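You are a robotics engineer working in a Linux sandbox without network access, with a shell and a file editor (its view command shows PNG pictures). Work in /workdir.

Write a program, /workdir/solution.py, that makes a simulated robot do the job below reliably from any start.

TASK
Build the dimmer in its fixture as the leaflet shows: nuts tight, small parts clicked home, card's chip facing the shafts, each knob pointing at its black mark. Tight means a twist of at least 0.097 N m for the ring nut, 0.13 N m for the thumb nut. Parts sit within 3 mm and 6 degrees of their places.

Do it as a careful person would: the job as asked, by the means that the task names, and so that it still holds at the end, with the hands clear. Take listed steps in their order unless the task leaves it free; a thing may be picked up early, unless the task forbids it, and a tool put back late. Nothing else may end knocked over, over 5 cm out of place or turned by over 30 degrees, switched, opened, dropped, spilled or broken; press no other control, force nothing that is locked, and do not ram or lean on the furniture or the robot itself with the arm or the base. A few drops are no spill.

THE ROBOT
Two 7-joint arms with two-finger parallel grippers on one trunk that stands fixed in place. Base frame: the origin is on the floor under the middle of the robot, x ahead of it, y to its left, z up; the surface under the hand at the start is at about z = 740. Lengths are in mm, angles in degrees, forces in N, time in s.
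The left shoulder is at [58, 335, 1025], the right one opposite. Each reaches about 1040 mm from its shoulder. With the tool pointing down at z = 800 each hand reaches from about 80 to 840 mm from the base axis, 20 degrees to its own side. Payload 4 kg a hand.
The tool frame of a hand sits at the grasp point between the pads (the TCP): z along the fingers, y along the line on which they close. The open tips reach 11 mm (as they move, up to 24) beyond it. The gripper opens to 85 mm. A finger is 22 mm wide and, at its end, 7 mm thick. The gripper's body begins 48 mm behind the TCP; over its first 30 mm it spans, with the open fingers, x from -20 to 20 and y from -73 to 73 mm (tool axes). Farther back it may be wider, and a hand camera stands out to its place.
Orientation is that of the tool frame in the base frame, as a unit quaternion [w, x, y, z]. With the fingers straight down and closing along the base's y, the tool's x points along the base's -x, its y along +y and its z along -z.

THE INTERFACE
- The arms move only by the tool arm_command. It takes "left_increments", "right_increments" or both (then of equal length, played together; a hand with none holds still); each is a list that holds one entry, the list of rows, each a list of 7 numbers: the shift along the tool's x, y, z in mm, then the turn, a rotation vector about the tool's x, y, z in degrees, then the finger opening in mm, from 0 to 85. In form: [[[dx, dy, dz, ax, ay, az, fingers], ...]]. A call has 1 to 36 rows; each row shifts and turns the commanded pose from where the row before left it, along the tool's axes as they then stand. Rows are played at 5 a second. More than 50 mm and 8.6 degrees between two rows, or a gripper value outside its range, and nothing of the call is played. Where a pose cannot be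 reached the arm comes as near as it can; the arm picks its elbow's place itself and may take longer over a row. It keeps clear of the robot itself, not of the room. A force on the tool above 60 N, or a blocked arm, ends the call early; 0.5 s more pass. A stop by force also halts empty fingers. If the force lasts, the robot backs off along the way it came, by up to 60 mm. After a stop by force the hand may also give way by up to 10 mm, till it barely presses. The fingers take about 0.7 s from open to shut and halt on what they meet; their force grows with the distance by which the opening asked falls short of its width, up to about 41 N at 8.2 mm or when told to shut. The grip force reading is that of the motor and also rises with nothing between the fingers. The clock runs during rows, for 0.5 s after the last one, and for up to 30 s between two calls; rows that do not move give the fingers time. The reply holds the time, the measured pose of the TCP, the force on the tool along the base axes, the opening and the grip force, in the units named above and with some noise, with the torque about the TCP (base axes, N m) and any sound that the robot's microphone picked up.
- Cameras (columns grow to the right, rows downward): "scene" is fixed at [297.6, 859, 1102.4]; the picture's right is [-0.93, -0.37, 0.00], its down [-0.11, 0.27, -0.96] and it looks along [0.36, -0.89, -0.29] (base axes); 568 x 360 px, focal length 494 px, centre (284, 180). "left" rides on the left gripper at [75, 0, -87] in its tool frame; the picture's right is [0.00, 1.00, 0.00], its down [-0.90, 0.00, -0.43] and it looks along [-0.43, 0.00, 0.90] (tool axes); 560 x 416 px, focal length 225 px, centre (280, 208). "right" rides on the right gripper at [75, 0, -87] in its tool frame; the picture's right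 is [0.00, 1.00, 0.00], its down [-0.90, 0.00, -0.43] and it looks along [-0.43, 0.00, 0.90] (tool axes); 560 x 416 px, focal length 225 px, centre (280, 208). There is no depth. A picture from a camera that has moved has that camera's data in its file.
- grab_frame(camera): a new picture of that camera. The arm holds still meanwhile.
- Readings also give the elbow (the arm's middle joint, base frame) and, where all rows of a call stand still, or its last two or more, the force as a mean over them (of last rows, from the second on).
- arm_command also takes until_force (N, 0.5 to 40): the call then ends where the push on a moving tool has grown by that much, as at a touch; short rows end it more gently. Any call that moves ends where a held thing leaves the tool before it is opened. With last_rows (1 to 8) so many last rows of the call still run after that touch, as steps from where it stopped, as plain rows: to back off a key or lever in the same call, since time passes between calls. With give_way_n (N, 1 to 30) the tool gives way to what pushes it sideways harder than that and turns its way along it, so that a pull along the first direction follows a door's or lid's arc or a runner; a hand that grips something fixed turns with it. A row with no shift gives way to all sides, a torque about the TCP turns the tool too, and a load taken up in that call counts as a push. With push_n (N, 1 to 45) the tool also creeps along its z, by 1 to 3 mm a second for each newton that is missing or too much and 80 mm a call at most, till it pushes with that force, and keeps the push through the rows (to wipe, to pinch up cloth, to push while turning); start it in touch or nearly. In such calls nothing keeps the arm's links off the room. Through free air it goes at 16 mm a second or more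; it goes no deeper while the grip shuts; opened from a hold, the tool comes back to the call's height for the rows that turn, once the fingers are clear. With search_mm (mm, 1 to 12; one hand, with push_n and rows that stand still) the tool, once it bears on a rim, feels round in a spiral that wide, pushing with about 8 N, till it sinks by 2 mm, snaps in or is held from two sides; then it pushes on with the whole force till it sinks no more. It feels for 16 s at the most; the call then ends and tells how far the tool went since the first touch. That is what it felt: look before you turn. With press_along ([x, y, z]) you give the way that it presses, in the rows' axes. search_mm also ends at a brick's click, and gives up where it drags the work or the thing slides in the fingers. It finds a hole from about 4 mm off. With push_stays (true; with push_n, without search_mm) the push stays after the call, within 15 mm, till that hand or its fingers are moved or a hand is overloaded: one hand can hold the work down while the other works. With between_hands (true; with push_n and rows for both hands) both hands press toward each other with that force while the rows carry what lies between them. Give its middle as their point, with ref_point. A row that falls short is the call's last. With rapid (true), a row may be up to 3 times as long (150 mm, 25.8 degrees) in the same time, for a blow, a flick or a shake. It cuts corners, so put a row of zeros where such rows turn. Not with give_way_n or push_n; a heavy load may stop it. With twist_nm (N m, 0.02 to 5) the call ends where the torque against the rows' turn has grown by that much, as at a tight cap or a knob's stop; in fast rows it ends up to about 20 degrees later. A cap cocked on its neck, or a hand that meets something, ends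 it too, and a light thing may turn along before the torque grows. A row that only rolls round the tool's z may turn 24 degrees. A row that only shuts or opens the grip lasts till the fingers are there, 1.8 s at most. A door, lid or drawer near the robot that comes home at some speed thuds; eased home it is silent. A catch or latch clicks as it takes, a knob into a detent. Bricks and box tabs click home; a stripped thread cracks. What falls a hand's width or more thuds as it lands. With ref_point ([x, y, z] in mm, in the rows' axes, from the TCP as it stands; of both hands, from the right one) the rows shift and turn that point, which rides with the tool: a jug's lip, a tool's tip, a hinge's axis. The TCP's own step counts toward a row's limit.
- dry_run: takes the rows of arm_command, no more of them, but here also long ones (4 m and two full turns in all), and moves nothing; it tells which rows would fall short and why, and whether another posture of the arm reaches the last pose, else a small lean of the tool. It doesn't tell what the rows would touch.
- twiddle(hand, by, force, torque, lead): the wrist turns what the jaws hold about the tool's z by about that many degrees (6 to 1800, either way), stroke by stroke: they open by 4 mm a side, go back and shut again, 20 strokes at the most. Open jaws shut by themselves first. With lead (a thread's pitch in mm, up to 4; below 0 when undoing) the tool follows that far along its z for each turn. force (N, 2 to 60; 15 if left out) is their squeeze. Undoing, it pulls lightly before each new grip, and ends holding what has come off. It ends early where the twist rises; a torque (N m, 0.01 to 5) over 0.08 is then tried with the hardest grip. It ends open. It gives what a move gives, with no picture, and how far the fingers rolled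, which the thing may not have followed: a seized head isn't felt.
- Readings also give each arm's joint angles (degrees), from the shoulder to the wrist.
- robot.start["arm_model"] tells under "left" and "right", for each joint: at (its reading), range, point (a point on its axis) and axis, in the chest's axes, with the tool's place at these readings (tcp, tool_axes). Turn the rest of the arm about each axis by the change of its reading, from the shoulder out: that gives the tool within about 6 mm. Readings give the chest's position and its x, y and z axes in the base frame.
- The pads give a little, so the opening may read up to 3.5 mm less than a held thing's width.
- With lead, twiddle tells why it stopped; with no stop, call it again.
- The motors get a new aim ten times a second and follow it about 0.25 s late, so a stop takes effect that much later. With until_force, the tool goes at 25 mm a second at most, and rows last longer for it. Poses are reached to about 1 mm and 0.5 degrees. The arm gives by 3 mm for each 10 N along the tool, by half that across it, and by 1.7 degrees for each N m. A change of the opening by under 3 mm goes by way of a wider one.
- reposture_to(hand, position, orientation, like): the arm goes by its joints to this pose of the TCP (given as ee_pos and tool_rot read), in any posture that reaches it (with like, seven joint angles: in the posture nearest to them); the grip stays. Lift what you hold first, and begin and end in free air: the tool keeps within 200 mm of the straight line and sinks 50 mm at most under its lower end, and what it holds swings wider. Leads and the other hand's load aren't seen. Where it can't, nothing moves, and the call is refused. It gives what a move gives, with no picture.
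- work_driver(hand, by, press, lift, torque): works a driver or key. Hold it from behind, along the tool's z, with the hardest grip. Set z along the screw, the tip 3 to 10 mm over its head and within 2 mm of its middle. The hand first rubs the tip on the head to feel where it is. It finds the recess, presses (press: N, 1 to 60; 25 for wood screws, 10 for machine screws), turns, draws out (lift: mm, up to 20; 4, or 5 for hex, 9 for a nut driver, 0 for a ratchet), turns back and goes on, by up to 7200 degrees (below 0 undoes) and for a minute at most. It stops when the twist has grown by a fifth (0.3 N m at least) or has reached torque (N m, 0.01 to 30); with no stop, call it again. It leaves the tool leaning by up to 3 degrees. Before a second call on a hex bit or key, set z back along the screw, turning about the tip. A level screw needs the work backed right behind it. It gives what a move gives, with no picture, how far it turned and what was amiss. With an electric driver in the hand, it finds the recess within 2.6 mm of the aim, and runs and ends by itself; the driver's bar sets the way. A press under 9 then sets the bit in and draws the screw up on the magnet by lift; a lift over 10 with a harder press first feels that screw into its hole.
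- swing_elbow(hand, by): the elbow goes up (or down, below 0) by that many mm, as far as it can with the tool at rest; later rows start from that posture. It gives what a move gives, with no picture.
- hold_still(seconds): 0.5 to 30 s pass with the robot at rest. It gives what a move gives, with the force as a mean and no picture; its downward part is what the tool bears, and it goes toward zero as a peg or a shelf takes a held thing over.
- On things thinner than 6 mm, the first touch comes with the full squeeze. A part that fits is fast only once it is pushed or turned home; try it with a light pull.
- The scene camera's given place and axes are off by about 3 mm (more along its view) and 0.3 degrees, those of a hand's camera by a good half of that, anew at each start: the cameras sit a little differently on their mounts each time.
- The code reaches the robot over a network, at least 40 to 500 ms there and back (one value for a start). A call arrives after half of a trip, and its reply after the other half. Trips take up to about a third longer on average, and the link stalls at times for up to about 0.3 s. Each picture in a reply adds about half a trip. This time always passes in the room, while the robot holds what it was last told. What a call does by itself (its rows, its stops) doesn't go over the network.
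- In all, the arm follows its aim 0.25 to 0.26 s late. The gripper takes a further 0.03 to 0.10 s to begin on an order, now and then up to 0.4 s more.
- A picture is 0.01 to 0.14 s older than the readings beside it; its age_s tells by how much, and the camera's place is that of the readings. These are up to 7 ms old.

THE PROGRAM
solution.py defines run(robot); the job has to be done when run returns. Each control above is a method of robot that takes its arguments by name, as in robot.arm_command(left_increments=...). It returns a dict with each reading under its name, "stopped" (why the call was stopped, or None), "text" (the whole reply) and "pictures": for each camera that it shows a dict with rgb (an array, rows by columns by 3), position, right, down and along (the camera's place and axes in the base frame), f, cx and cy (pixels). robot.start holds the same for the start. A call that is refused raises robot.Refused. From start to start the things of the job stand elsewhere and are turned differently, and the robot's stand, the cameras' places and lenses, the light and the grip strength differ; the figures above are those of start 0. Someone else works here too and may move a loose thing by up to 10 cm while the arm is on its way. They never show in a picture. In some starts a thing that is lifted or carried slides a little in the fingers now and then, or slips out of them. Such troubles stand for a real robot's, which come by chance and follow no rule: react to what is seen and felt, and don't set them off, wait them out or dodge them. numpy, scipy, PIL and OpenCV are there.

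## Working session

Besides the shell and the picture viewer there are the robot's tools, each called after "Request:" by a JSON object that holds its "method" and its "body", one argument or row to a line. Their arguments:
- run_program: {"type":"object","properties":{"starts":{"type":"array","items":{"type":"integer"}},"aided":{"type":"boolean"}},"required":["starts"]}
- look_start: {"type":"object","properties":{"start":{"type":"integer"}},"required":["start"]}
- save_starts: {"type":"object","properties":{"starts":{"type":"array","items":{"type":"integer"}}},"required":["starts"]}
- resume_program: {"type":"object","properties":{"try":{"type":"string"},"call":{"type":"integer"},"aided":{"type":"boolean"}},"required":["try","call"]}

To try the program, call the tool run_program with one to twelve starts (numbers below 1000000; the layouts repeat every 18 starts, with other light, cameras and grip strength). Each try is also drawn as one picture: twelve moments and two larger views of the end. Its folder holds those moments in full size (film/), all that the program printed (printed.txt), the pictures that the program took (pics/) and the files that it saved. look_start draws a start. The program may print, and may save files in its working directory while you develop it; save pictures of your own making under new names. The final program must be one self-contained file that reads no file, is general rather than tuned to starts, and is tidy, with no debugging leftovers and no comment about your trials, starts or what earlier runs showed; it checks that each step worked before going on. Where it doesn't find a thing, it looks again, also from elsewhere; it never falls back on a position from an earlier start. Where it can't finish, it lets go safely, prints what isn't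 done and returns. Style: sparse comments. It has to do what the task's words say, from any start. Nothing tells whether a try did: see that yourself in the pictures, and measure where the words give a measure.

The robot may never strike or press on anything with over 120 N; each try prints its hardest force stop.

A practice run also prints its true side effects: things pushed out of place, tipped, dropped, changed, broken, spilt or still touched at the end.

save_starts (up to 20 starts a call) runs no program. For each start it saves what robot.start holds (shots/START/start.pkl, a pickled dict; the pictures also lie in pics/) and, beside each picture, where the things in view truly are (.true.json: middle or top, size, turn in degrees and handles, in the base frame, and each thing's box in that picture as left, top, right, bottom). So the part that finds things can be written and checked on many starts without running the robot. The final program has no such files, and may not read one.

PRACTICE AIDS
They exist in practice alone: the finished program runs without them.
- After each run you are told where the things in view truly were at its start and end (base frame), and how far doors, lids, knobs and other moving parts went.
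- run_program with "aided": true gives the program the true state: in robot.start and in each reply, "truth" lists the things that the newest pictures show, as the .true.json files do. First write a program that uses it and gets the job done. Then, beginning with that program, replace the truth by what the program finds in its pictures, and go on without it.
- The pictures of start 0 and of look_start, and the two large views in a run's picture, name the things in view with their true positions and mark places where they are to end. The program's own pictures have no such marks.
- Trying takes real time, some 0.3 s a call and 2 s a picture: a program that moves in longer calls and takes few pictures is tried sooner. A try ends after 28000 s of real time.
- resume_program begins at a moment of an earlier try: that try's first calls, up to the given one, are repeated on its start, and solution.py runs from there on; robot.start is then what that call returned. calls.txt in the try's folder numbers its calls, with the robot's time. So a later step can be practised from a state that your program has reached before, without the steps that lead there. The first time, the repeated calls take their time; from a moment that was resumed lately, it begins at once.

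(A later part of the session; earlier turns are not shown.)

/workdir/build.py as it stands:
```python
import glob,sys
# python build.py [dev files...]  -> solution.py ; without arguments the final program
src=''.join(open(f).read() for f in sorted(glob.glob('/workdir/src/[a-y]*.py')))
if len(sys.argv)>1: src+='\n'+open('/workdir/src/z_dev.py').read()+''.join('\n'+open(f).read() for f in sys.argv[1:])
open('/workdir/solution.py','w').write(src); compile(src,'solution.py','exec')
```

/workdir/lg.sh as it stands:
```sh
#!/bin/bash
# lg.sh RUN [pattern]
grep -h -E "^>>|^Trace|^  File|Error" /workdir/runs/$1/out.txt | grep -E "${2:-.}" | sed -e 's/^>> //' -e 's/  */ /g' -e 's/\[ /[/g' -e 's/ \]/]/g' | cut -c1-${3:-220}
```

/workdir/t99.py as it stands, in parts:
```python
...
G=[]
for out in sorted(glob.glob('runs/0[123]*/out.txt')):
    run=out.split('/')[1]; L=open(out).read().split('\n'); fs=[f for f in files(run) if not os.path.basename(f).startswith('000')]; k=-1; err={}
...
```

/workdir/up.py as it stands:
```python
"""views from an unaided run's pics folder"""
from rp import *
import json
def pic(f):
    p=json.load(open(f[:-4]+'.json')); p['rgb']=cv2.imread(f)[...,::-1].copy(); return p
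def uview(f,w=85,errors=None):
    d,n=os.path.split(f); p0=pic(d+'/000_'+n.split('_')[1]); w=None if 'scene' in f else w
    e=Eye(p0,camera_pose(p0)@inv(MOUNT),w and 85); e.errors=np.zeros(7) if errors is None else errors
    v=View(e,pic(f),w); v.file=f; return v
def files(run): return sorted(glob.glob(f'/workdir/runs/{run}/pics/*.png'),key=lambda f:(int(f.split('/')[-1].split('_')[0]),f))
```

Request:
{"method": "run_program", "body": {
  "starts": [1008,1009,1010,1011,1015,1016],
  "aided": true
}}

```text
start 1008: the program ran to its end; ended at 748 s after 295 calls; force stops 0; side effects: none; picture: runs/044_start1008/film.png
truly, at the start (base frame, mm): dimmer board middle [781.0, 231.0, 764.0], turned 49.0 degrees; dimmer cover middle [766.0, -4.0, 755.0], turned 91.0 degrees; blue relay middle [829.0, -111.0, 749.0], turned 87.0 degrees; red driver card middle [664.0, -235.0, 753.0], turned -90.0 degrees; ceramic fuse middle [664.0, -325.0, 755.0], turned -90.0 degrees; ring nut middle [669.0, 379.0, 744.0], turned -116.0 degrees; red knob middle [565.0, 186.0, 749.0], turned -22.0 degrees; red lamp lens middle [605.0, -415.0, 749.0], turned -179.0 degrees; ring nut middle [525.0, 273.0, 744.0], turned -61.0 degrees; yellow knob middle [848.0, 357.0, 749.0], turned 140.0 degrees; yellow lamp lens middle [535.0, 22.0, 749.0], turned -60.0 degrees; ring nut middle [510.0, 131.0, 744.0], turned -62.0 degrees; green knob middle [666.0, 192.0, 749.0], turned 24.0 degrees; green lamp lens middle [631.0, 128.0, 755.0], turned 157.0 degrees; ring nut middle [509.0, 62.0, 744.0], turned -36.0 degrees; blue knob middle [610.0, 200.0, 749.0], turned 20.0 degrees
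truly, at the end (base frame, mm): dimmer board middle [640.0, -10.0, 784.0], turned -90.0 degrees; dimmer cover middle [639.0, -9.0, 769.0], turned -90.0 degrees; blue relay middle [829.0, -111.0, 749.0], turned 87.0 degrees; ring nut middle [669.0, 379.0, 744.0], turned -116.0 degrees; red knob middle [565.0, 186.0, 749.0], turned -22.0 degrees; red lamp lens middle [605.0, -415.0, 749.0], turned -179.0 degrees; ring nut middle [525.0, 273.0, 744.0], turned -61.0 degrees; yellow knob middle [848.0, 357.0, 749.0], turned 140.0 degrees; yellow lamp lens middle [657.0, 11.0, 787.0], turned -10.0 degrees; ring nut middle [510.0, 131.0, 744.0], turned -62.0 degrees; green knob middle [666.0, 192.0, 749.0], turned 24.0 degrees; green lamp lens middle [631.0, 128.0, 755.0], turned 157.0 degrees; ring nut middle [509.0, 62.0, 744.0], turned -36.0 degrees; blue knob middle [610.0, 200.0, 749.0], turned 20.0 degrees; blue lamp lens middle [487.0, -304.0, 749.0], turned 173.0 degrees; thumb nut middle [589.0, 311.0, 746.0], turned 163.0 degrees

start 1009: the program ran to its end; ended at 432 s after 171 calls; force stops 0; side effects: none; picture: runs/044_start1009/film.png
truly, at the start (base frame, mm): dimmer board middle [786.0, 139.0, 764.0], turned 6.0 degrees; dimmer cover middle [784.0, -100.0, 755.0], turned 54.0 degrees; blue relay middle [801.0, -315.0, 749.0], turned -5.0 degrees; red driver card middle [664.0, -235.0, 753.0], turned -90.0 degrees; ring nut middle [634.0, 344.0, 744.0], turned 133.0 degrees; red knob middle [747.0, 209.0, 749.0], turned -99.0 degrees; red lamp lens middle [531.0, -22.0, 749.0], turned 157.0 degrees; ring nut middle [486.0, 202.0, 744.0], turned -97.0 degrees; yellow knob middle [604.0, 303.0, 749.0], turned -22.0 degrees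; yellow lamp lens middle [519.0, 40.0, 749.0], turned -8.0 degrees; ring nut middle [627.0, 239.0, 744.0], turned -142.0 degrees; green knob middle [676.0, 218.0, 749.0], turned 32.0 degrees; green lamp lens middle [488.0, 59.0, 749.0], turned 145.0 degrees; ring nut middle [597.0, 194.0, 744.0], turned -171.0 degrees; blue knob middle [671.0, 290.0, 749.0], turned -105.0 degrees; blue lamp lens middle [512.0, -218.0, 749.0], turned 86.0 degrees
truly, at the end (base frame, mm): dimmer board middle [640.0, -10.0, 784.0], turned -90.0 degrees; dimmer cover middle [640.0, -10.0, 769.0], turned -90.0 degrees; blue relay middle [801.0, -315.0, 749.0], turned -5.0 degrees; red driver card middle [664.0, -235.0, 753.0], turned -90.0 degrees; ring nut middle [634.0, 344.0, 744.0], turned 133.0 degrees; red knob middle [747.0, 209.0, 749.0], turned -99.0 degrees; red lamp lens middle [531.0, -22.0, 749.0], turned 157.0 degrees; ring nut middle [486.0, 202.0, 744.0], turned -97.0 degrees; yellow knob middle [604.0, 303.0, 749.0], turned -22.0 degrees; yellow lamp lens middle [519.0, 40.0, 749.0], turned -8.0 degrees; ring nut middle [627.0, 239.0, 744.0], turned -142.0 degrees; green knob middle [676.0, 218.0, 749.0], turned 32.0 degrees; green lamp lens middle [488.0, 59.0, 749.0], turned 145.0 degrees; ring nut middle [597.0, 194.0, 744.0], turned -171.0 degrees; blue knob middle [671.0, 290.0, 749.0], turned -105.0 degrees; thumb nut middle [513.0, 160.0, 746.0], turned 130.0 degrees

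start 1010: the program ran to its end; ended at 357 s after 137 calls; force stops 0; side effects: none; picture: runs/044_start1010/film.png
truly, at the start (base frame, mm): dimmer board middle [721.0, 240.0, 764.0], turned -69.0 degrees; dimmer cover middle [770.0, -68.0, 755.0], turned -72.0 degrees; blue relay middle [469.0, 78.0, 749.0], turned 60.0 degrees; red driver card middle [664.0, -285.0, 753.0], turned -90.0 degrees; ring nut middle [556.0, 279.0, 744.0], turned -37.0 degrees; red knob middle [521.0, 168.0, 749.0], turned 63.0 degrees; red lamp lens middle [879.0, -299.0, 749.0], turned 102.0 degrees; ring nut middle [584.0, 119.0, 744.0], turned -164.0 degrees; yellow knob middle [614.0, 311.0, 749.0], turned 148.0 degrees; yellow lamp lens middle [775.0, -314.0, 749.0], turned -156.0 degrees; ring nut middle [550.0, 113.0, 744.0], turned -87.0 degrees; green knob middle [726.0, 87.0, 749.0], turned 167.0 degrees; green lamp lens middle [520.0, -142.0, 749.0], turned -105.0 degrees; ring nut middle [507.0, 103.0, 744.0], turned -82.0 degrees; blue knob middle [575.0, 199.0, 749.0], turned -164.0 degrees; blue lamp lens middle [718.0, -251.0, 749.0], turned -1.0 degrees
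truly, at the end (base frame, mm): dimmer board middle [640.0, -60.0, 784.0], turned -90.0 degrees; dimmer cover middle [640.0, -61.0, 769.0], turned -90.0 degrees; blue relay middle [469.0, 78.0, 749.0], turned 60.0 degrees; ring nut middle [556.0, 279.0, 744.0], turned -37.0 degrees; red knob middle [521.0, 168.0, 749.0], turned 63.0 degrees; red lamp lens middle [658.0, -1.0, 787.0], turned 152.0 degrees; ring nut middle [584.0, 119.0, 744.0], turned -164.0 degrees; yellow knob middle [614.0, 311.0, 749.0], turned 148.0 degrees; ring nut middle [550.0, 113.0, 744.0], turned -87.0 degrees; green knob middle [726.0, 87.0, 749.0], turned 167.0 degrees; ring nut middle [507.0, 103.0, 744.0], turned -82.0 degrees; blue knob middle [575.0, 199.0, 749.0], turned -164.0 degrees; thumb nut middle [507.0, 277.0, 746.0], turned 127.0 degrees; thumb nut middle [527.0, 49.0, 746.0], turned 85.0 degrees; lead box middle [565.0, -575.0, 760.0], turned -2.0 degrees; blue lid middle [655.0, 485.0, 757.0], turned -90.0 degrees

start 1011: the program ran to its end; ended at 810 s after 279 calls; force stops 0; side effects: none; picture: runs/044_start1011/film.png
truly, at the start (base frame, mm): dimmer board middle [879.0, 247.0, 764.0], turned -35.0 degrees; dimmer cover middle [898.0, -93.0, 755.0], turned -73.0 degrees; blue relay middle [647.0, -53.0, 749.0], turned 161.0 degrees; red driver card middle [764.0, -235.0, 753.0], turned -90.0 degrees; ceramic fuse middle [764.0, -325.0, 755.0], turned -90.0 degrees; ring nut middle [726.0, 282.0, 744.0], turned 6.0 degrees; red knob middle [671.0, 180.0, 749.0], turned 99.0 degrees; red lamp lens middle [598.0, -399.0, 749.0], turned 0.0 degrees; ring nut middle [710.0, 344.0, 744.0], turned -112.0 degrees; yellow knob middle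 [784.0, 346.0, 749.0], turned -24.0 degrees; yellow lamp lens middle [578.0, -343.0, 749.0], turned -117.0 degrees; ring nut middle [682.0, 231.0, 744.0], turned -88.0 degrees; green knob middle [666.0, 4.0, 749.0], turned 134.0 degrees; green lamp lens middle [634.0, 76.0, 749.0], turned 168.0 degrees; ring nut middle [584.0, 109.0, 744.0], turned -89.0 degrees; blue knob middle [643.0, 268.0, 749.0], turned -96.0 degrees
truly, at the end (base frame, mm): dimmer board middle [740.0, -10.0, 784.0], turned -90.0 degrees; dimmer cover middle [739.0, -9.0, 769.0], turned -90.0 degrees; blue relay middle [647.0, -53.0, 749.0], turned 161.0 degrees; red driver card middle [764.0, -235.0, 753.0], turned -90.0 degrees; ring nut middle [726.0, 282.0, 744.0], turned 6.0 degrees; red knob middle [671.0, 180.0, 749.0], turned 99.0 degrees; red lamp lens middle [598.0, -399.0, 749.0], turned 0.0 degrees; ring nut middle [710.0, 344.0, 744.0], turned -112.0 degrees; yellow knob middle [784.0, 346.0, 749.0], turned -24.0 degrees; yellow lamp lens middle [759.0, 8.0, 790.0], turned 101.0 degrees; ring nut middle [682.0, 231.0, 744.0], turned -88.0 degrees; green knob middle [666.0, 4.0, 749.0], turned 134.0 degrees; green lamp lens middle [634.0, 76.0, 749.0], turned 168.0 degrees; ring nut middle [584.0, 109.0, 744.0], turned -89.0 degrees; blue knob middle [643.0, 268.0, 749.0], turned -96.0 degrees; blue lamp lens middle [658.0, -360.0, 749.0], turned 103.0 degrees

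start 1015: the program ran to its end; ended at 479 s after 170 calls; force stops 0; side effects: none; picture: runs/044_start1015/film.png
truly, at the start (base frame, mm): dimmer board middle [811.0, 154.0, 764.0], turned -46.0 degrees; dimmer cover middle [772.0, -162.0, 755.0], turned -89.0 degrees; blue relay middle [553.0, -69.0, 749.0], turned 37.0 degrees; red driver card middle [664.0, -185.0, 753.0], turned -90.0 degrees; ceramic fuse middle [664.0, -275.0, 755.0], turned -90.0 degrees; ring nut middle [608.0, 364.0, 744.0], turned 42.0 degrees; red knob middle [676.0, 282.0, 749.0], turned -54.0 degrees; red lamp lens middle [530.0, -252.0, 749.0], turned -13.0 degrees; ring nut middle [474.0, 223.0, 744.0], turned -116.0 degrees; yellow knob middle [751.0, 361.0, 749.0], turned 32.0 degrees; yellow lamp lens middle [856.0, -105.0, 749.0], turned 107.0 degrees; ring nut middle [592.0, 300.0, 744.0], turned -56.0 degrees; green knob middle [675.0, 219.0, 749.0], turned -70.0 degrees; green lamp lens middle [492.0, -186.0, 749.0], turned -179.0 degrees; ring nut middle [575.0, 228.0, 744.0], turned 119.0 degrees; blue knob middle [779.0, 290.0, 749.0], turned -128.0 degrees
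truly, at the end (base frame, mm): dimmer board middle [640.0, 39.0, 784.0], turned -90.0 degrees; dimmer cover middle [640.0, 39.0, 769.0], turned -90.0 degrees; blue relay middle [553.0, -69.0, 749.0], turned 37.0 degrees; red driver card middle [664.0, -185.0, 753.0], turned -90.0 degrees; ring nut middle [608.0, 364.0, 744.0], turned 42.0 degrees; red knob middle [676.0, 282.0, 749.0], turned -54.0 degrees; red lamp lens middle [530.0, -252.0, 749.0], turned -13.0 degrees; ring nut middle [474.0, 223.0, 744.0], turned -116.0 degrees; yellow knob middle [751.0, 361.0, 749.0], turned 32.0 degrees; yellow lamp lens middle [656.0, 57.0, 790.0], turned -175.0 degrees; ring nut middle [592.0, 300.0, 744.0], turned -56.0 degrees; green knob middle [675.0, 219.0, 749.0], turned -70.0 degrees; green lamp lens middle [492.0, -186.0, 749.0], turned -179.0 degrees; ring nut middle [575.0, 228.0, 744.0], turned 119.0 degrees; blue knob middle [779.0, 290.0, 749.0], turned -128.0 degrees; blue lamp lens middle [556.0, -202.0, 749.0], turned -134.0 degrees

start 1016: the program ran to its end; ended at 487 s after 184 calls; force stops 0; side effects: none; picture: runs/044_start1016/film.png
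truly, at the start (base frame, mm): dimmer board middle [822.0, 297.0, 764.0], turned -100.0 degrees; dimmer cover middle [797.0, 49.0, 755.0], turned -86.0 degrees; blue relay middle [488.0, 36.0, 749.0], turned 67.0 degrees; red driver card middle [664.0, -185.0, 753.0], turned -90.0 degrees; ceramic fuse middle [665.0, -275.0, 755.0], turned -90.0 degrees; ring nut middle [504.0, 317.0, 744.0], turned -129.0 degrees; red knob middle [723.0, 275.0, 749.0], turned 113.0 degrees; red lamp lens middle [545.0, -106.0, 749.0], turned -14.0 degrees; ring nut middle [653.0, 254.0, 744.0], turned -101.0 degrees; yellow knob middle [677.0, 385.0, 749.0], turned -26.0 degrees; yellow lamp lens middle [563.0, 2.0, 749.0], turned 30.0 degrees; ring nut middle [580.0, 256.0, 744.0], turned -78.0 degrees; green knob middle [724.0, 155.0, 749.0], turned -167.0 degrees; green lamp lens middle [498.0, -61.0, 749.0], turned 92.0 degrees; ring nut middle [491.0, 124.0, 744.0], turned -142.0 degrees; blue knob middle [743.0, 363.0, 749.0], turned -131.0 degrees
truly, at the end (base frame, mm): dimmer board middle [640.0, 40.0, 784.0], turned -90.0 degrees; dimmer cover middle [640.0, 41.0, 769.0], turned -90.0 degrees; blue relay middle [488.0, 36.0, 749.0], turned 67.0 degrees; red driver card middle [664.0, -185.0, 753.0], turned -90.0 degrees; ceramic fuse middle [665.0, -275.0, 755.0], turned -90.0 degrees; ring nut middle [504.0, 317.0, 744.0], turned -129.0 degrees; red knob middle [723.0, 275.0, 749.0], turned 113.0 degrees; red lamp lens middle [658.0, 101.0, 787.0], turned -147.0 degrees; ring nut middle [653.0, 254.0, 744.0], turned -101.0 degrees; yellow knob middle [677.0, 385.0, 749.0], turned -26.0 degrees; yellow lamp lens middle [563.0, 2.0, 749.0], turned 30.0 degrees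; ring nut middle [580.0, 256.0, 744.0], turned -78.0 degrees; green knob middle [724.0, 155.0, 749.0], turned -167.0 degrees; green lamp lens middle [498.0, -61.0, 749.0], turned 92.0 degrees; ring nut middle [491.0, 124.0, 744.0], turned -142.0 degrees; blue knob middle [743.0, 363.0, 749.0], turned -131.0 degrees
red lens: the red lens did not go into its place
```

```bash
cd /workdir && python build.py && for d in runs/044_*; do echo "== $d"; ./lg.sh $(basename $d) '!!|CRASH|NUDGE|shows|DEV|MISFIT|hover.*lens|HANDOVER|insert.*lens|press_home' 150 | sed -E 's/hover (.)\w+ \w+ lens \S+ \[[^]]*\]/hover \1/; s/TRUE d=//; s/ yaw=0//; s/HANDOVER.*/HANDOVER/'; done
```

```text
== runs/044_start1008
DEV tip ('yellow lens', 535, 21, 90) cost=5.2 right w=11.3 lean=25
hover r s=0.85 fall=0 [0. -0.8 -0.1] tilt=0
DEV tip ('yellow lens', 519, -88, 100, 'fall1') cost=5.0 right w=11.3 lean=115
hover r s=0.83 fall=1 [-0.2 -0.7 0.1] tilt=90
DEV done
hover r s=0.86 fall=0 [0.5 -0.7 -0.1] tilt=180
insert yellow lens False [-1.01 1.75 1.45] 30s
press_home yellow lens False
shows True [-0.7 1.7 4.6] tilt=164
!! yellow lens the yellow lens did not click home
press_home yellow lens False
shows True [1.3 3.7 3.6] tilt=130
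!! yellow lens the yellow lens is not in its place
hover right yellow lens 3.2s None
hover l s=0.55 fall=1 [0.2 3.3 0.9] tilt=130
hover l s=0.56 fall=1 [1.2 0.1 0.9] tilt=130
hover l s=0.55 fall=1 [-0.7 3.1 0.9] tilt=130
hover l s=0.54 fall=1 [1. 3.7 0.9] tilt=130
hover l s=0.56 fall=1 [0.2 3.4 0.9] tilt=130
!! yellow lens the fingers closed to 0.0 mm on the yellow lens
hover l s=0.71 fall=1 [0.9 0.9 -0.1] tilt=92
HANDOVER
hover l s=0.84 fall=0 [0.4 -0.2 -0.1] tilt=0
insert yellow lens True [-1.12 1.28 -1.45] 16s
shows True [-0.7 1.7 -0.4] tilt=0
== runs/044_start1009
DEV tip ('blue lens', 512, -218, 87) cost=5.2 right w=11.3 lean=25
hover r s=0.90 fall=0 [-0. 0.4 -0.1] tilt=0
DEV tip ('blue lens', 520, -89, 100, 'fall1') cost=5.0 right w=11.3 lean=115
hover r s=0.88 fall=1
DEV done
hover r s=0.90 fall=2 [0. 0.9 -0.1] tilt=180
hover r s=0.78 fall=2 [-0.2 0.9 -0.1] tilt=180
hover r s=0.93 fall=1
HANDOVER
hover r s=0.82 fall=0 [-0.9 1.2 -0.1] tilt=0
insert blue lens True [0.18 0.03 0.07] 14s
shows True [-1.2 -0.3 -0.4] tilt=0
== runs/044_start1010
DEV tip ('red lens', 877, -298, 63) cost=5.4 right w=11.3 lean=25
hover r s=0.64 fall=1 [0.4 -0.8 0.3] tilt=90
DEV tip ('red lens', 904, -346, 64, 'fall1') cost=60.0 NONE
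DEV failed File "solution.py", line 2213, in g
DEV done
hover r s=0.83 fall=1 [0.5 -1.3 0.3] tilt=90
hover r s=0.83 fall=1 [0.4 -0.3 0.3] tilt=90
HANDOVER
hover l s=0.82 fall=0 [0.4 -0.2 0.1] tilt=0
insert red lens True [-0.02 -0.15 0.04] 14s
shows True [0.2 0.2 -0.1] tilt=0
== runs/044_start1011
DEV tip ('yellow lens', 578, -342, 90) cost=5.3 right w=11.3 lean=25
hover r s=0.71 fall=0 [-0. 1.2 0.3] tilt=0
DEV tip ('yellow lens', 619, -169, 100, 'fall1') cost=5.0 right w=11.3 lean=115
hover r s=0.85 fall=1 [0.8 0.2 0.5] tilt=90
DEV done
hover r s=0.85 fall=0 [-0. 0.2 0.3] tilt=180
!! yellow lens the yellow lens slipped in the fingers or out of them
hover r s=0.89 fall=0 [0.6 0.4 0.3] tilt=164
!! yellow lens the yellow lens slipped in the fingers or out of them
hover l s=0.95 fall=0 [-0.7 -0.1 0.3] tilt=164
!! yellow lens the fingers closed to 10.0 mm on the yellow lens
hover l s=0.89 fall=0 [-0.6 0.8 0.3] tilt=164
!! yellow lens the yellow lens slipped in the fingers or out of them
hover r s=0.84 fall=0 [0.6 0.7 0.3] tilt=180
insert yellow lens False [0.03 0.57 1.38] 63s
press_home yellow lens False
shows True [-0.5 -0. 5.] tilt=160
!! yellow lens the yellow lens did not click home
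press_home yellow lens True
shows True [-0.5 -1. 3.] tilt=118
== runs/044_start1015
!! board the board slipped in the fingers or out of them
DEV tip ('yellow lens', 855, -105, 90) cost=5.2 right w=11.3 lean=25
hover r s=0.86 fall=0 [0.3 -0.1 -0.1] tilt=0
DEV tip ('yellow lens', 499, -59, 100, 'fall1') cost=5.0 right w=11.3 lean=115
hover r s=0.78 fall=1 [1. 1. 0.1] tilt=90
DEV done
hover r s=0.88 fall=0 [-0.2 -1.3 -0.1] tilt=164
insert yellow lens False [-1.51 -3.1 1.07] 93s
press_home yellow lens True
shows True [-1. -1.6 2.8] tilt=101
== runs/044_start1016
hover l s=0.84 fall=0 [-0.1 -0.3 0.5] tilt=0
MISFIT
!! red lens: the red lens did not go into its place
hover l s=0.91 fall=2 [0.1 -0.5 0.5] tilt=0
hover l s=0.87 fall=1 [0.5 -1.5 0.8] tilt=90
hover l s=0.87 fall=1 [0.3 -0.4 0.8] tilt=90
HANDOVER
hover l s=0.92 fall=0 [0.6 -0.3 0.5] tilt=0
insert red lens True [-0.39 0.75 -0.2] 11s
shows True [0.1 0.2 0.4] tilt=0
```

```bash
cd /workdir && echo "lens click stats"; grep -h ">> insert .* lens" runs/0[1-4]*/out.txt | awk '{print $5}' | sort | uniq -c; grep -A14 ">> insert .* lens False" runs/0[1-3]*/out.txt | grep ">>" | grep -E "insert|press_home|shows" | sed -e 's/out.txt.>>//' -e 's/  */ /g' | cut -c6-120 | head -30; echo knob; grep -h ">> insert .* knob" runs/0[1-4]*/out.txt | awk '{print $5}' | sort | uniq -c;  grep -h ">> press_home" runs/0[23]*/out.txt | sed -E 's/(red|green|blue|yellow) //' | sort | uniq -c
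sed -e "s#runs/0\[123\]\*#runs/0[1234]*#" -i t99.py; python t99.py | head -22
```

```text
lens click stats
     12 False
    154 True
018_start1/ insert blue lens False [ 0.17 0.15 -0.58] 11s
018_start1/ press_home blue lens True
018_start1/ shows True TRUE d=[1.1 0. 0.4] yaw=0 tilt=0
018_start3/ insert yellow lens False [-0.72 0.04 -0.97] 13s
018_start3/ press_home yellow lens True
018_start3/ shows True TRUE d=[-0.9 -0.5 -0. ] yaw=0 tilt=0
018_start3/ insert blue lens False [ 0.1 -1.26 0.27] 15s
018_start3/ press_home blue lens True
018_start3/ shows True 
020_start0/ insert red lens False [-0.94 -1.82 -2.77] 18s
020_start0/ press_home red lens True
020_start0/ shows True TRUE d=[ 0.2 -2.4 -0.3] yaw=0 tilt=0
020_start6/ insert red lens False [ 0.75 -0.03 -0. ] 18s
020_start6/ press_home red lens True
020_start6/ shows True TRUE d=[-0.1 0.8 0.5] yaw=0 tilt=0
021_start11/ insert blue lens False [-0.43 0.45 0.05] 16s
021_start11/ press_home blue lens True
021_start11/ shows True 
021_start4/ insert blue lens False [-0.62 0.19 -0.92] 15s
021_start4/ press_home blue lens True
021_start4/ shows True TRUE d=[-0.2 0. 0.6] yaw=0 tilt=0
025_start9/ insert yellow lens False [-2.06 -0.57 -0.46] 20s
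025_start9/ press_home yellow lens True
025_start9/ shows True TRUE d=[-1. -0.8 0.5] yaw=0 tilt=0
032_start113/ insert green lens False [-0.42 0.66 -0.11] 21s
032_start113/ press_home green lens True
032_start113/ shows True TRUE d=[ 0.4 0.3 -0. ] yaw=0 tilt=0
knob
      3 False
    159 True
      9 >> press_home card False
      1 >> press_home card True
      3 >> press_home fuse False
     44 >> press_home fuse True
      6 >> press_home knob False
      3 >> press_home knob True
     13 >> press_home lens True
      1 >> press_home relay True
27 11
0441008 y 180  0.86 sup0.57 0.68 sup0.74 [44, 38, 43, 40]
0441009 b 180  0.59 sup0.53 0.89 sup0.71 [22, 22, 24, 50]
0441009 b 180  0.62 sup0.61 0.77 sup0.65 [52, 24, 26, 44]
0441011 y 180  0.82 sup0.53 0.73 sup0.75 [25, 36, 52, 53]
0441011 y 180  0.83 sup0.53 0.72 sup0.74 [41, 49, 62, 43]
0431016 g 180  0.49 sup0.55 0.76 sup0.60 [12, 18, 24, 40]
0431016 g 180  0.45 sup0.49 0.76 sup0.60 [19, 21, 25, 47]
0431016 g 180  0.46 sup0.50 0.78 sup0.58 [21, 17, 18, 13]
0431016 g 180  0.64 sup0.59 0.76 sup0.60 [33, 20, 42, 18]
0431016 g 180  0.47 sup0.48 0.74 sup0.55 [23, 29, 44, 45]
0431016 g 180  0.45 sup0.51 0.80 sup0.59 [30, 18, 19, 38]
02511 r 0  0.90 sup0.60 0.62 sup0.53 [23, 64, 77, 86]
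02512 r 0  0.95 sup0.69 0.63 sup0.58 [74, 93, 98, 102]
0259 y 0  0.82 sup0.52 0.59 sup0.49 [66, 108, 107, 71]
032118 y 0  0.86 sup0.57 0.59 sup0.50 [45, 93, 62, 48]
032212 b 0  0.71 sup0.55 0.40 sup0.49 [48, 137, 90, 81]
032248 b 0  0.76 sup0.56 0.48 sup0.57 [44, 122, 73, 71]
032251 y 0  0.78 sup0.50 0.55 sup0.45 [53, 52, 48, 42]
032251 g 0  0.87 sup0.61 0.62 sup0.62 [51, 56, 78, 64]
032254 r 0  0.95 sup0.66 0.66 sup0.58 [27, 31, 70, 62]
032254 b 0  0.79 sup0.60 0.62 sup0.62 [103, 99, 92, 58]Traceback (most recent call last):
  File "/workdir/t99.py", line 29, in <module>
    print(run[:3]+run[9:],c[0],tilt,s,[int(gloss(v,up.pose)) for v in V],flush=True)
    ~~~~~^^^^^^^^^^^^^^^^^^^^^^^^^^^^^^^^^^^^^^^^^^^^^^^^^^^^^^^^^^^^^^^^^^^^^^^^^^^
BrokenPipeError: [Errno 32] Broken pipe
Exception ignored on flushing sys.stdout:
BrokenPipeError: [Errno 32] Broken pipe
```

View /workdir/v/a.png

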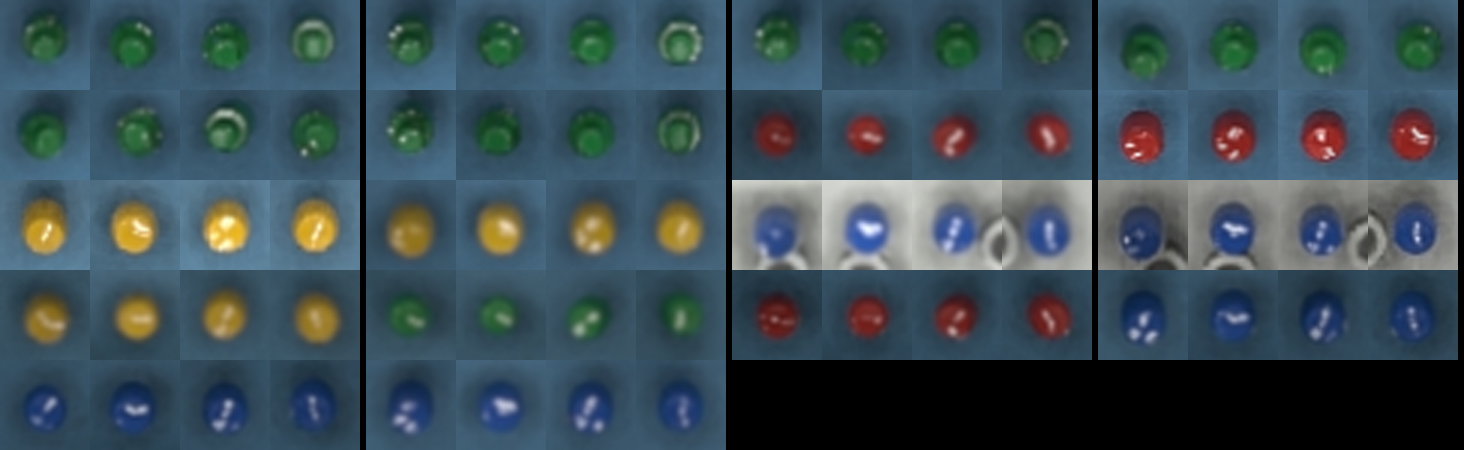

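```bash
cd /workdir && grep -n "def judge" -A 40 src/e_find.py && cat t101.py && cat t99.py
```

```text
291:def judge(thing, views, others):
292-    """Scores a part by how well its outline, edges and marks agree with the views."""
293-    kind, T, upright = thing.kind, thing.pose, thing.ground
294-
295-    def outlined(U):
296-        return np.mean([share for share in (silhouette(view, kind, U) for view in views) if share is not None] or 0)
297-
298-    thing.score = outlined(T) * min(0.3 + support(kind.shape, T, views, others)[0], 1)
299-    if kind is fuse_kind:
300-        thing.score -= max(0, *(outlined(T @ pose(Y * y)) for y in (-32, 32)))  # a stripe that goes on is no fuse
301-    marks = [seen for view in views for seen in marks_seen(view, kind, T)]
302-    thing.score *= 0.6 + np.mean(marks) if marks and thing.fall and not thing.on_edge else 1
303-    if thing.on_edge and clearance(thing.centre[None], others) < 2:
304-        thing.score = 0.0
305-    if kind is ring_kind and T[2, 2] < -0.9:
306-        thing.score = 0.0  # its ends look alike; only the thread tells them apart
307-    if kind.shape is LENS and abs(T[2, 2]) > 0.9:
308-        thing.score *= 1 if (np.mean([gloss(view, upright) for view in views]) > 40) == (not thing.fall) else 0.75
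309-    if kind.shape is KNOB and abs(T[2, 2]) > 0.9:
310-        angle, clearly = max((pointer(view, upright) for view in views), key=lambda reading: reading[1])
311-        thing.score *= 1 if (clearly > 0.3) == (not thing.fall) else 0.6
312-        thing.pose = T if thing.fall else flat(*thing.at, angle)
313-    return thing
314-
315-
316-def propped(thing, eye, views, others):
317-    """The part as it would lean on something or lie on top of it, on the line of sight from the eye."""
318-    kind, centre = thing.kind, thing.centre
319-    frame, sideways = pose(centre, thing.ground[:3, :3]), 20 * (kind is not fuse_kind)
320-    poses = [frame @ pose(R=rot(turn)) @ inv(frame) @ thing.pose
321-             for turn in lattice(range(-20, 21, 10), range(-sideways, sideways + 1, 10), (-7, 0, 7))]
322-    ray = np.outer(range(-6, 36, 2), eye - centre) / (eye - centre)[2]
323-    T = sweep(kind.shape, poses, (ray[:, None] + grid(2, 1)).reshape(-1, 3), views)[0]
324-    T = fit(kind.shape, T, views, (20, 20, 20, 20, sideways, 20), frame=T @ inv(thing.pose) @ frame, others=others)
325-    return Thing(kind, T, fall=thing.fall, askew=True)
326-
327-
328-def find_fallen(kind, views, middle, others, near):
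329-    """Parts of this kind however they lie, the surest first; near tells which places count."""
330-    guesses = [(thing, view) for view in views for thing in fallen_guesses(kind, view, middle, others, near)]
331-    found = []
from up import *
for run,c,at,tilt,F,e in sorted(pickle.load(open('g99.pkl','rb')),key=lambda g:-g[3]):
    if run in ('032_start212','032_start248'): continue
    V=[uview(f,85,e) for f in F]
    R=find_fallen(lens_kinds[c],V,np.array([640,0,740.]),[],lambda p:np.linalg.norm(p[:2]-at)<30)
    print(run[:3]+run[9:],tilt,[(t.fall,round(float(t.score),2)) for t in R],end='; ')
from up import *
import re
G=[]
for out in sorted(glob.glob('runs/0[1234]*/out.txt')):
    run=out.split('/')[1]; L=open(out).read().split('\n'); fs=[f for f in files(run) if not os.path.basename(f).startswith('000')]; k=-1; err={}
    for i,l in enumerate(L):
        m=re.search(r' pic(\d+)',l)
        if m: k=int(m.group(1))
        m=re.match(r'>> cal (\w+) True .*\[([^\]]*)\]',l)
        if m: err[m.group(1)]=np.array(m.group(2).replace(',',' ').split(),float)
        m=re.match(r""">> fallen (\w+) lens \S+ \["\('\w+ lens', (\S+), (\S+), [^"]*TRUE d=\[([^\]]*)\][^"]*tilt=(\d+)""",l)
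        if m and L[i+1].startswith('>> hover') and int(m.group(5)) in (0,180) and k<len(fs):
            h='left' if 'left' in fs[k] else 'right'
            if all(h in f for f in fs[k-3:k+1]) and len(err.get(h,[]))==7 and abs(np.array(m.group(4).split(),float)).max()<8: G.append((run,m.group(1),(int(m.group(2)),int(m.group(3))),int(m.group(5)),fs[k-3:k+1],err[h]))
fs=files('043_start1016'); ix={int(os.path.basename(f).split('_')[0]):i for i,f in enumerate(fs)}
for n,at in ((445,(498,-140)),(461,(498,-140)),(516,(520,40)),(570,(520,80)),(624,(520,40)),(731,(521,60))):
    G.append(('043_start1016','green',at,180,fs[ix[n]:ix[n]+4],np.zeros(7)))
pickle.dump(G,open('g99.pkl','wb')); print(len(G),sum(g[3]==180 for g in G))
rows=[]
for run,c,at,tilt,F,e in sorted(G,key=lambda g:-g[3]):
    V=[uview(f,85,e) for f in F]; kind=lens_kinds[c]; s=''
    for fall in (0,2):
        best=None
        for z in (740,744):
            t=Thing(kind,flat(*at,z)@kind.rests[fall],1,fall); t=judge(settle_on(t,V,[],4,12),V,[])
            best=t if best is None or t.score>best.score else best
        s+=f' {best.score:.2f} sup{support(LENS,best.pose,V)[0]:.2f}'
        if not fall: up=best
    print(run[:3]+run[9:],c[0],tilt,s,[int(gloss(v,up.pose)) for v in V],flush=True)
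    rows.append(np.hstack([cv2.resize(cv2.getRectSubPix(cv2.imread(v.file),(30,30),tuple(map(float,v.project(up.centre[None])[0]))),(90,90),interpolation=cv2.INTER_CUBIC) for v in V]+[np.zeros((90,6,3),np.uint8)]))
rows+=[rows[0]*0]*(-len(rows)%4)
cv2.imwrite('v/a.png',np.vstack([np.hstack(rows[i:i+4]) for i in range(0,len(rows),4)]))
```

```bash
cd /workdir && grep -n "def insert" -A 75 src/f_job.py && grep -n "upturned" src/f_job.py && cat m39.py && cat d1.py | head -60
```

```text
558:    def insert(self, arm, step, seat):
559-        """Brings the held part onto its seat, a nut onto its thread, the fuse into the mouth of its clips."""
560-        self.travel(arm, seat @ inv(arm.load.pose))
561-        for attempt, aside in enumerate((0, 0, 1.5, -1.5, 3, -3) if step.kind is fuse_kind else (0, 0, 0)):
562-            arm.settle(arm.eased(shifted(seat @ inv(arm.load.pose), Z * (step.rim + 9)), REACH + 2), 1.5, 2,
563-                       speed=5, until_force=5)
564-            self.check_grip(arm)
565-            self.see_load(arm)
566-            tool = shifted(seat, X * aside) @ inv(arm.load.pose)
567-            arm.settle(arm.eased(shifted(tool, Z * (step.rim + 3)), REACH + 4), 0.6, 3, speed=3)
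568-            if step.rim > 40:
569-                arm.go(shifted(tool, Z * 30), speed=4, until_force=4, rest=2)
570-            arm.go(shifted(tool, -Z * 2.5), speed=1.5, until_force=4)
571-            self.check_grip(arm)
572-            if step.kind is ring_kind and not attempt and arm.at[2] < tool[2, 3] + 2:
573-                arm.load.turn_over()
574-                raise Trouble(f"the {step.name} slid over its thread: it is upside down")
575-            sunk = tool[2, 3] + step.thread + (5.3 if step.kind is fuse_kind else 1.5)
576-            if not self.heard(*CLICKS) and step.kind is not fuse_kind and (step.push or arm.at[2] > sunk):
577-                arm.play([arm.still()] * 3, push_n=step.push or 9, search_mm=2.5 + 1.5 * attempt,
578-                         press_along=[float(v) for v in -arm.now[2, :3]])
579-                self.check_grip(arm)
580-            if self.heard(*CLICKS) or arm.at[2] < sunk and step.kind not in (relay_kind, card_kind):
581-                return
582-            arm.go(shifted(arm.aim, Z * (tool[2, 3] + step.rim + 4 - arm.aim[2, 3])), speed=4)
583-        if step.kind.shape is LENS:  # one that stands on its dome looks much like an upright one
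584-            self.upturned = step.kind
585-        raise Trouble(f"the {step.name} did not go into its place")
586-
587-    def seats(self, step):
588-        seat = self.frame @ next(thing for thing in self.built if thing.kind is step.base).pose @ step.seat
589-        return turned(seat, range(0, 360, 360 if step.kind.shape is KNOB else step.kind.period or 15))
590-
591-    def place(self, step, plan):
592-        kind, arm, seat = step.kind, plan.arm, plan.arm.fixture @ inv(self.frame) @ plan.goal
593-        self.listen_anew()
594-        self.insert(arm, step, seat)
595-        if kind is fuse_kind:  # the fingers have room to open only above the card
596-            rise = seat[2, 3] + step.rim - (arm.aim @ arm.load.pose)[2, 3]
597-            arm.settle(shifted(arm.aim, Z * rise), 0.6, 3, speed=2)
598-        self.let_go(arm)
599-        if kind.large:
600-            view, others = arm.look(), self.assembly(arm)
601-            seat = fit(kind.shape, seat, [view], (0.5, 0.5, 0, 0, 0, 0.3), others=others)
602-            if support(kind.shape, seat, [view], others)[0] < 0.45:
603-                raise Trouble(f"the {step.name} does not sit as it should")
604-        self.count_in(arm, kind, seat)
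605-
606-    def count_in(self, arm, kind, seat):
607-        self.built.append(Thing(kind, inv(arm.fixture) @ seat))
608-        self.placed, self.rolled = True, 0.0
609-
610-    def unplace(self):
611-        thing = self.built.pop()
612-        self.lost[thing.kind], self.placed = thing.pose, False
613-
614-    def look_at_seat(self, step):
615-        """Counts a small part as placed if it has dropped right onto its seat."""
616-        seat, shape = inv(self.frame) @ self.seats(step)[0], step.kind.shape
617-        if not step.kind.large and apart(self.lost[step.kind], seat) < 25:
618-            arm, p = self.handiest(seat)
619-            views, others, seat = list(self.look_round(arm, p)), self.assembly(arm), arm.fixture @ seat
620-            shifts = lattice((-1, 0, 1), (-1, 0, 1), step.thread + np.arange(0, min(step.rim - 1.5, 5), 0.5))
621-            seen = judge(Thing(step.kind, sweep(shape, [seat], shifts, views, others)[0]), views, others)
622-            if support(*seen, views, others)[0] > 0.5 and (seen.score > 0.3 or step.kind is ring_kind):
623-                self.count_in(arm, step.kind, seat)
624-                self.listen_anew()
625-
626-    def press_home(self, step):
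627-        """Presses on the part with the shut finger tips, and tells whether it is home."""
628-        arm, p = self.handiest(self.built[STEPS.index(step) + 1].pose)
629-        tool = arm.over(p + Z * step.top, 180, 0)
630-        self.travel(arm, arm.eased(shifted(tool, Z * 45)), 0)
631-        arm.settle(shifted(tool, Z * 10), speed=5, until_force=5)
632-        self.listen_anew()
633-        arm.go(shifted(tool, -Z * 4), speed=1.5, until_force=3)
56:        self.placed, self.dropped, self.wary, self.rolled, self.upturned = False, False, False, 0.0, None
215:            if thing.kind is self.upturned and not thing.fall:
488:        arm.held, self.missed, self.upturned = arm.width, [], None
584:            self.upturned = step.kind
MODES={k:dict(skip=['relay','card','fuse','nut','knob']+[c+' lens' for i,c in enumerate(CHANNELS) if i!=k%4],seed=101,**(dict(invert=['lens']) if k%3 else dict(misfit=1))) for k in range(18)}
_ins=Job.insert
def _ins2(j,a,s,seat):
    if s.kind.shape is LENS and _mode.pop('misfit',0): say('>> MISFIT'); seat=shifted(seat,Y*17)
    return _ins(j,a,s,seat)
Job.insert=_ins2
import traceback as _tb, sys as _sys
_STARTS=[[526.8,242.2,1015.7],[432.0,157.5,1065.4],[521.7,151.5,1026.2],[489.4,236.3,1033.3],[504.6,201.8,1012.1],[508.2,192.6,1049.0],[425.1,632.6,1044.0],[474.8,264.2,1067.3],[478.9,256.8,1081.9],[429.9,162.4,1075.6],[442.1,126.4,1050.9],[489.4,236.1,1051.0],[470.6,271.4,1080.8],[486.9,241.4,1034.9],[466.1,279.4,1067.6],[516.3,169.4,1030.0],[515.1,173.5,993.0],[498.4,216.3,1058.8]]
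MODES={}
_mode={}
_truth=[None]
_seen={}
def _tname(n): return n.replace(' lamp','').replace('blue relay','relay').replace('dimmer ','').replace('red driver ','').replace('ceramic ','')
def _cmp(kind,T):
    c=apply(T,(kind.shape.bounds[0]+kind.shape.bounds[1])/2)
    L=[t for t in _truth[0] or [] if _tname(t['name'])==kind.name]
    if not L: return ''
    t=min(L,key=lambda t:np.linalg.norm(c-t['centre']))
    y=wrap(t['yaw']+(-135 if kind.shape is KNOB else 90)-heading(T[:3,0]))
    return f" TRUE d={np.round(t['centre']-c,1)} yaw={y if kind.period or kind.shape is KNOB else 0:.0f} tilt={t.get('tilt')}"
def _wrap(cls,name,after=None,before=None):
    f=getattr(cls,name)
    def g(*a,**k):
        t0=_tm.process_time(); b=before(*a,**k) if before else None
        r=f(*a,**k)
        if after: after(r,b,_tm.process_time()-t0,*a,**k)
        return r
    setattr(cls,name,g)
def _look2(self):
    r=self.robot.grab_frame(camera=self.name); _truth[0]=r.get('truth'); _seen.update({_tname(t['name']):[u for u in _truth[0] if u['name']==t['name']] for t in _truth[0] or []}); picture=r['pictures'][self.name]
    self.eye.mounts = self.eye.mounts[-14:] + [inv(self.now) @ camera_pose(picture)]
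    v=View(self.eye, picture, self.width); self.last=v
    _pk.dump(('meta',dict(arm=self.name,errors=self.eye.errors,mount=self.eye.mount,width=self.width,fixture=self.fixture,now=self.now,load=self.load and (self.load.kind.name,self.load.pose),
        built=[(t.kind.name,t.pose) for t in _job[0].built],loose=[(t.kind.name,t.pose,t.score) for t in _job[0].loose],caller=[f.name for f in _tb.extract_stack() if f.name not in ('g','_look2','<listcomp>','<genexpr>')][-3:]),None),self.robot.file); self.robot.file.flush()
    return v
Arm.look=_look2
_job=[None]
def _th(t): return (t.kind.name,*map(int,t.at[:2]),int(t.score*100))+((f'fall{t.fall}',) if t.fall else ())+(('askew',) if t.askew else ())
def _pl(p): return f'cost={p.cost:.1f}'+(f' {p.arm.name} w={p.grip.width:.1f} lean={between(p.grip.tool[:3,2],-Z):.0f}'+' MAKESHIFT'*p.grip.makeshift if p.arm else ' NONE')+(' then '+_pl(p.then) if p.then else '')
_wrap(Job,'calibrate',lambda r,b,dt,j,a,T: say('>> cal',a.name,r,six(a.fixture),a.eye.errors))
_wrap(Job,'survey',lambda r,b,dt,j,w: say('>> survey',w.name,f'{dt:.0f}s',[_th(t) for t in j.loose]))
_wrap(Job,'fallen',lambda r,b,dt,j,k,v,n: say('>> fallen',k.name,f'{dt:.0f}s',[str(_th(t))+_cmp(k,t.pose) for t in r]))
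_wrap(Job,'look_closely',lambda r,b,dt,j,a,t: say('>> hover',a.name,t.kind.name,f'{dt:.1f}s',None if r is None else f'{six(inv(t.pose)@r.pose)[[0,1,2,5]]} s={r.score:.2f} fall={r.fall}'+_cmp(t.kind,r.pose)))
_wrap(Job,'plan_stop',lambda r,b,dt,j,t,g: say('>> STOP plan',f'{dt:.0f}s',_pl(r),r.arm and six(r.goal)))
_wrap(Job,'approach',before=lambda j,p,t: say('>> plan',_th(t),_pl(p)))
_wrap(Job,'grasp',lambda r,b,dt,j,a,t,g,*w: say('>> grasp',a.name,t.kind.name,t.at,f'w={a.width} g={a.reply[a.name+"_grasp_force"]} yaw={a.split(t.pose@g.tool)[1]:.0f} stretch={a.stretch(t.pose@g.tool):.0f}'))
_wrap(Job,'see_load',lambda r,b,dt,j,a: say('>> inhand',a.load.pose[:3,3]-b[:3,3],rotvec(a.load.pose@inv(b)),'sup %.2f %d'%support(a.load.kind.shape,a.last.tool@a.load.pose,[a.last]),_cmp(a.load.kind,a.last.tool@a.load.pose)),lambda j,a:a.load.pose.copy())
_wrap(Job,'insert',lambda r,b,dt,j,a,s,T: say('>> insert',s.name,j.heard(*CLICKS),(a.now@a.load.pose)[:3,3]-T[:3,3],f"{a.reply['t']-b:.0f}s"),lambda j,a,*x:a.reply['t'])
_wrap(Job,'press_home',lambda r,b,dt,j,s: say('>> press_home',s.name,r))
_wrap(Job,'shows_part',lambda r,b,dt,j: say('>> shows',r,_cmp(j.built[-1].kind,j.arms[0].fixture@j.built[-1].pose)))
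_wrap(Job,'screw_down',lambda r,b,dt,j,s: say('>> screwed',s.name,j.rolled))
_wrap(Job,'hand_over',before=lambda j,p: say('>> HANDOVER',six(p.goal)))
_wrap(Job,'put_down',before=lambda j,a,T,*f: say('>> put_down',a.name,a.load.kind.name,six(T)))
_wrap(Job,'check_pointer',lambda r,b,dt,j,s: say('>> aimed',_cmp(s.kind,j.frame@j.built[-1].pose)))
_wrap(Job,'do',before=lambda j,s: say('>> ====',s.name,'t=',max(a.reply['t'] for a in j.arms),'call',j.robot.n,_tm.strftime('%H:%M:%S'),f'cpu={_tm.process_time():.0f}'))
_rng=np.random.default_rng(5)
def _drop(r,b,dt,j,a,t,g):
    d=_mode.get('drop',{})
    key=[k for k in d if k in t.kind.name]
    if key:
        tilt,high=d.pop(key[0]); say('>> DROP',t.kind.name,tilt,high)
        tip=apply(a.aim,Z*20); ax=a.aim[:3,1]*np.sign(cross(a.aim[:3,1],-Z)@unit(tip-a.shoulder))
        T=pose(tip+Z*high,rot(ax*tilt))@pose(-tip)@a.aim
        a.go(shifted(a.aim,Z*high),T,speed=15,rest=2); a.grip(a.width+14); a.go(shifted(a.aim,Z*40),rest=3); a.go(pose(a.aim[:3,3],rot(-ax*tilt)@a.aim[:3,:3]),fingers=0,rest=4); j.check_grip(a)
_wrap(Job,'take',_drop)
def _fall(j,a,s,seat):
```

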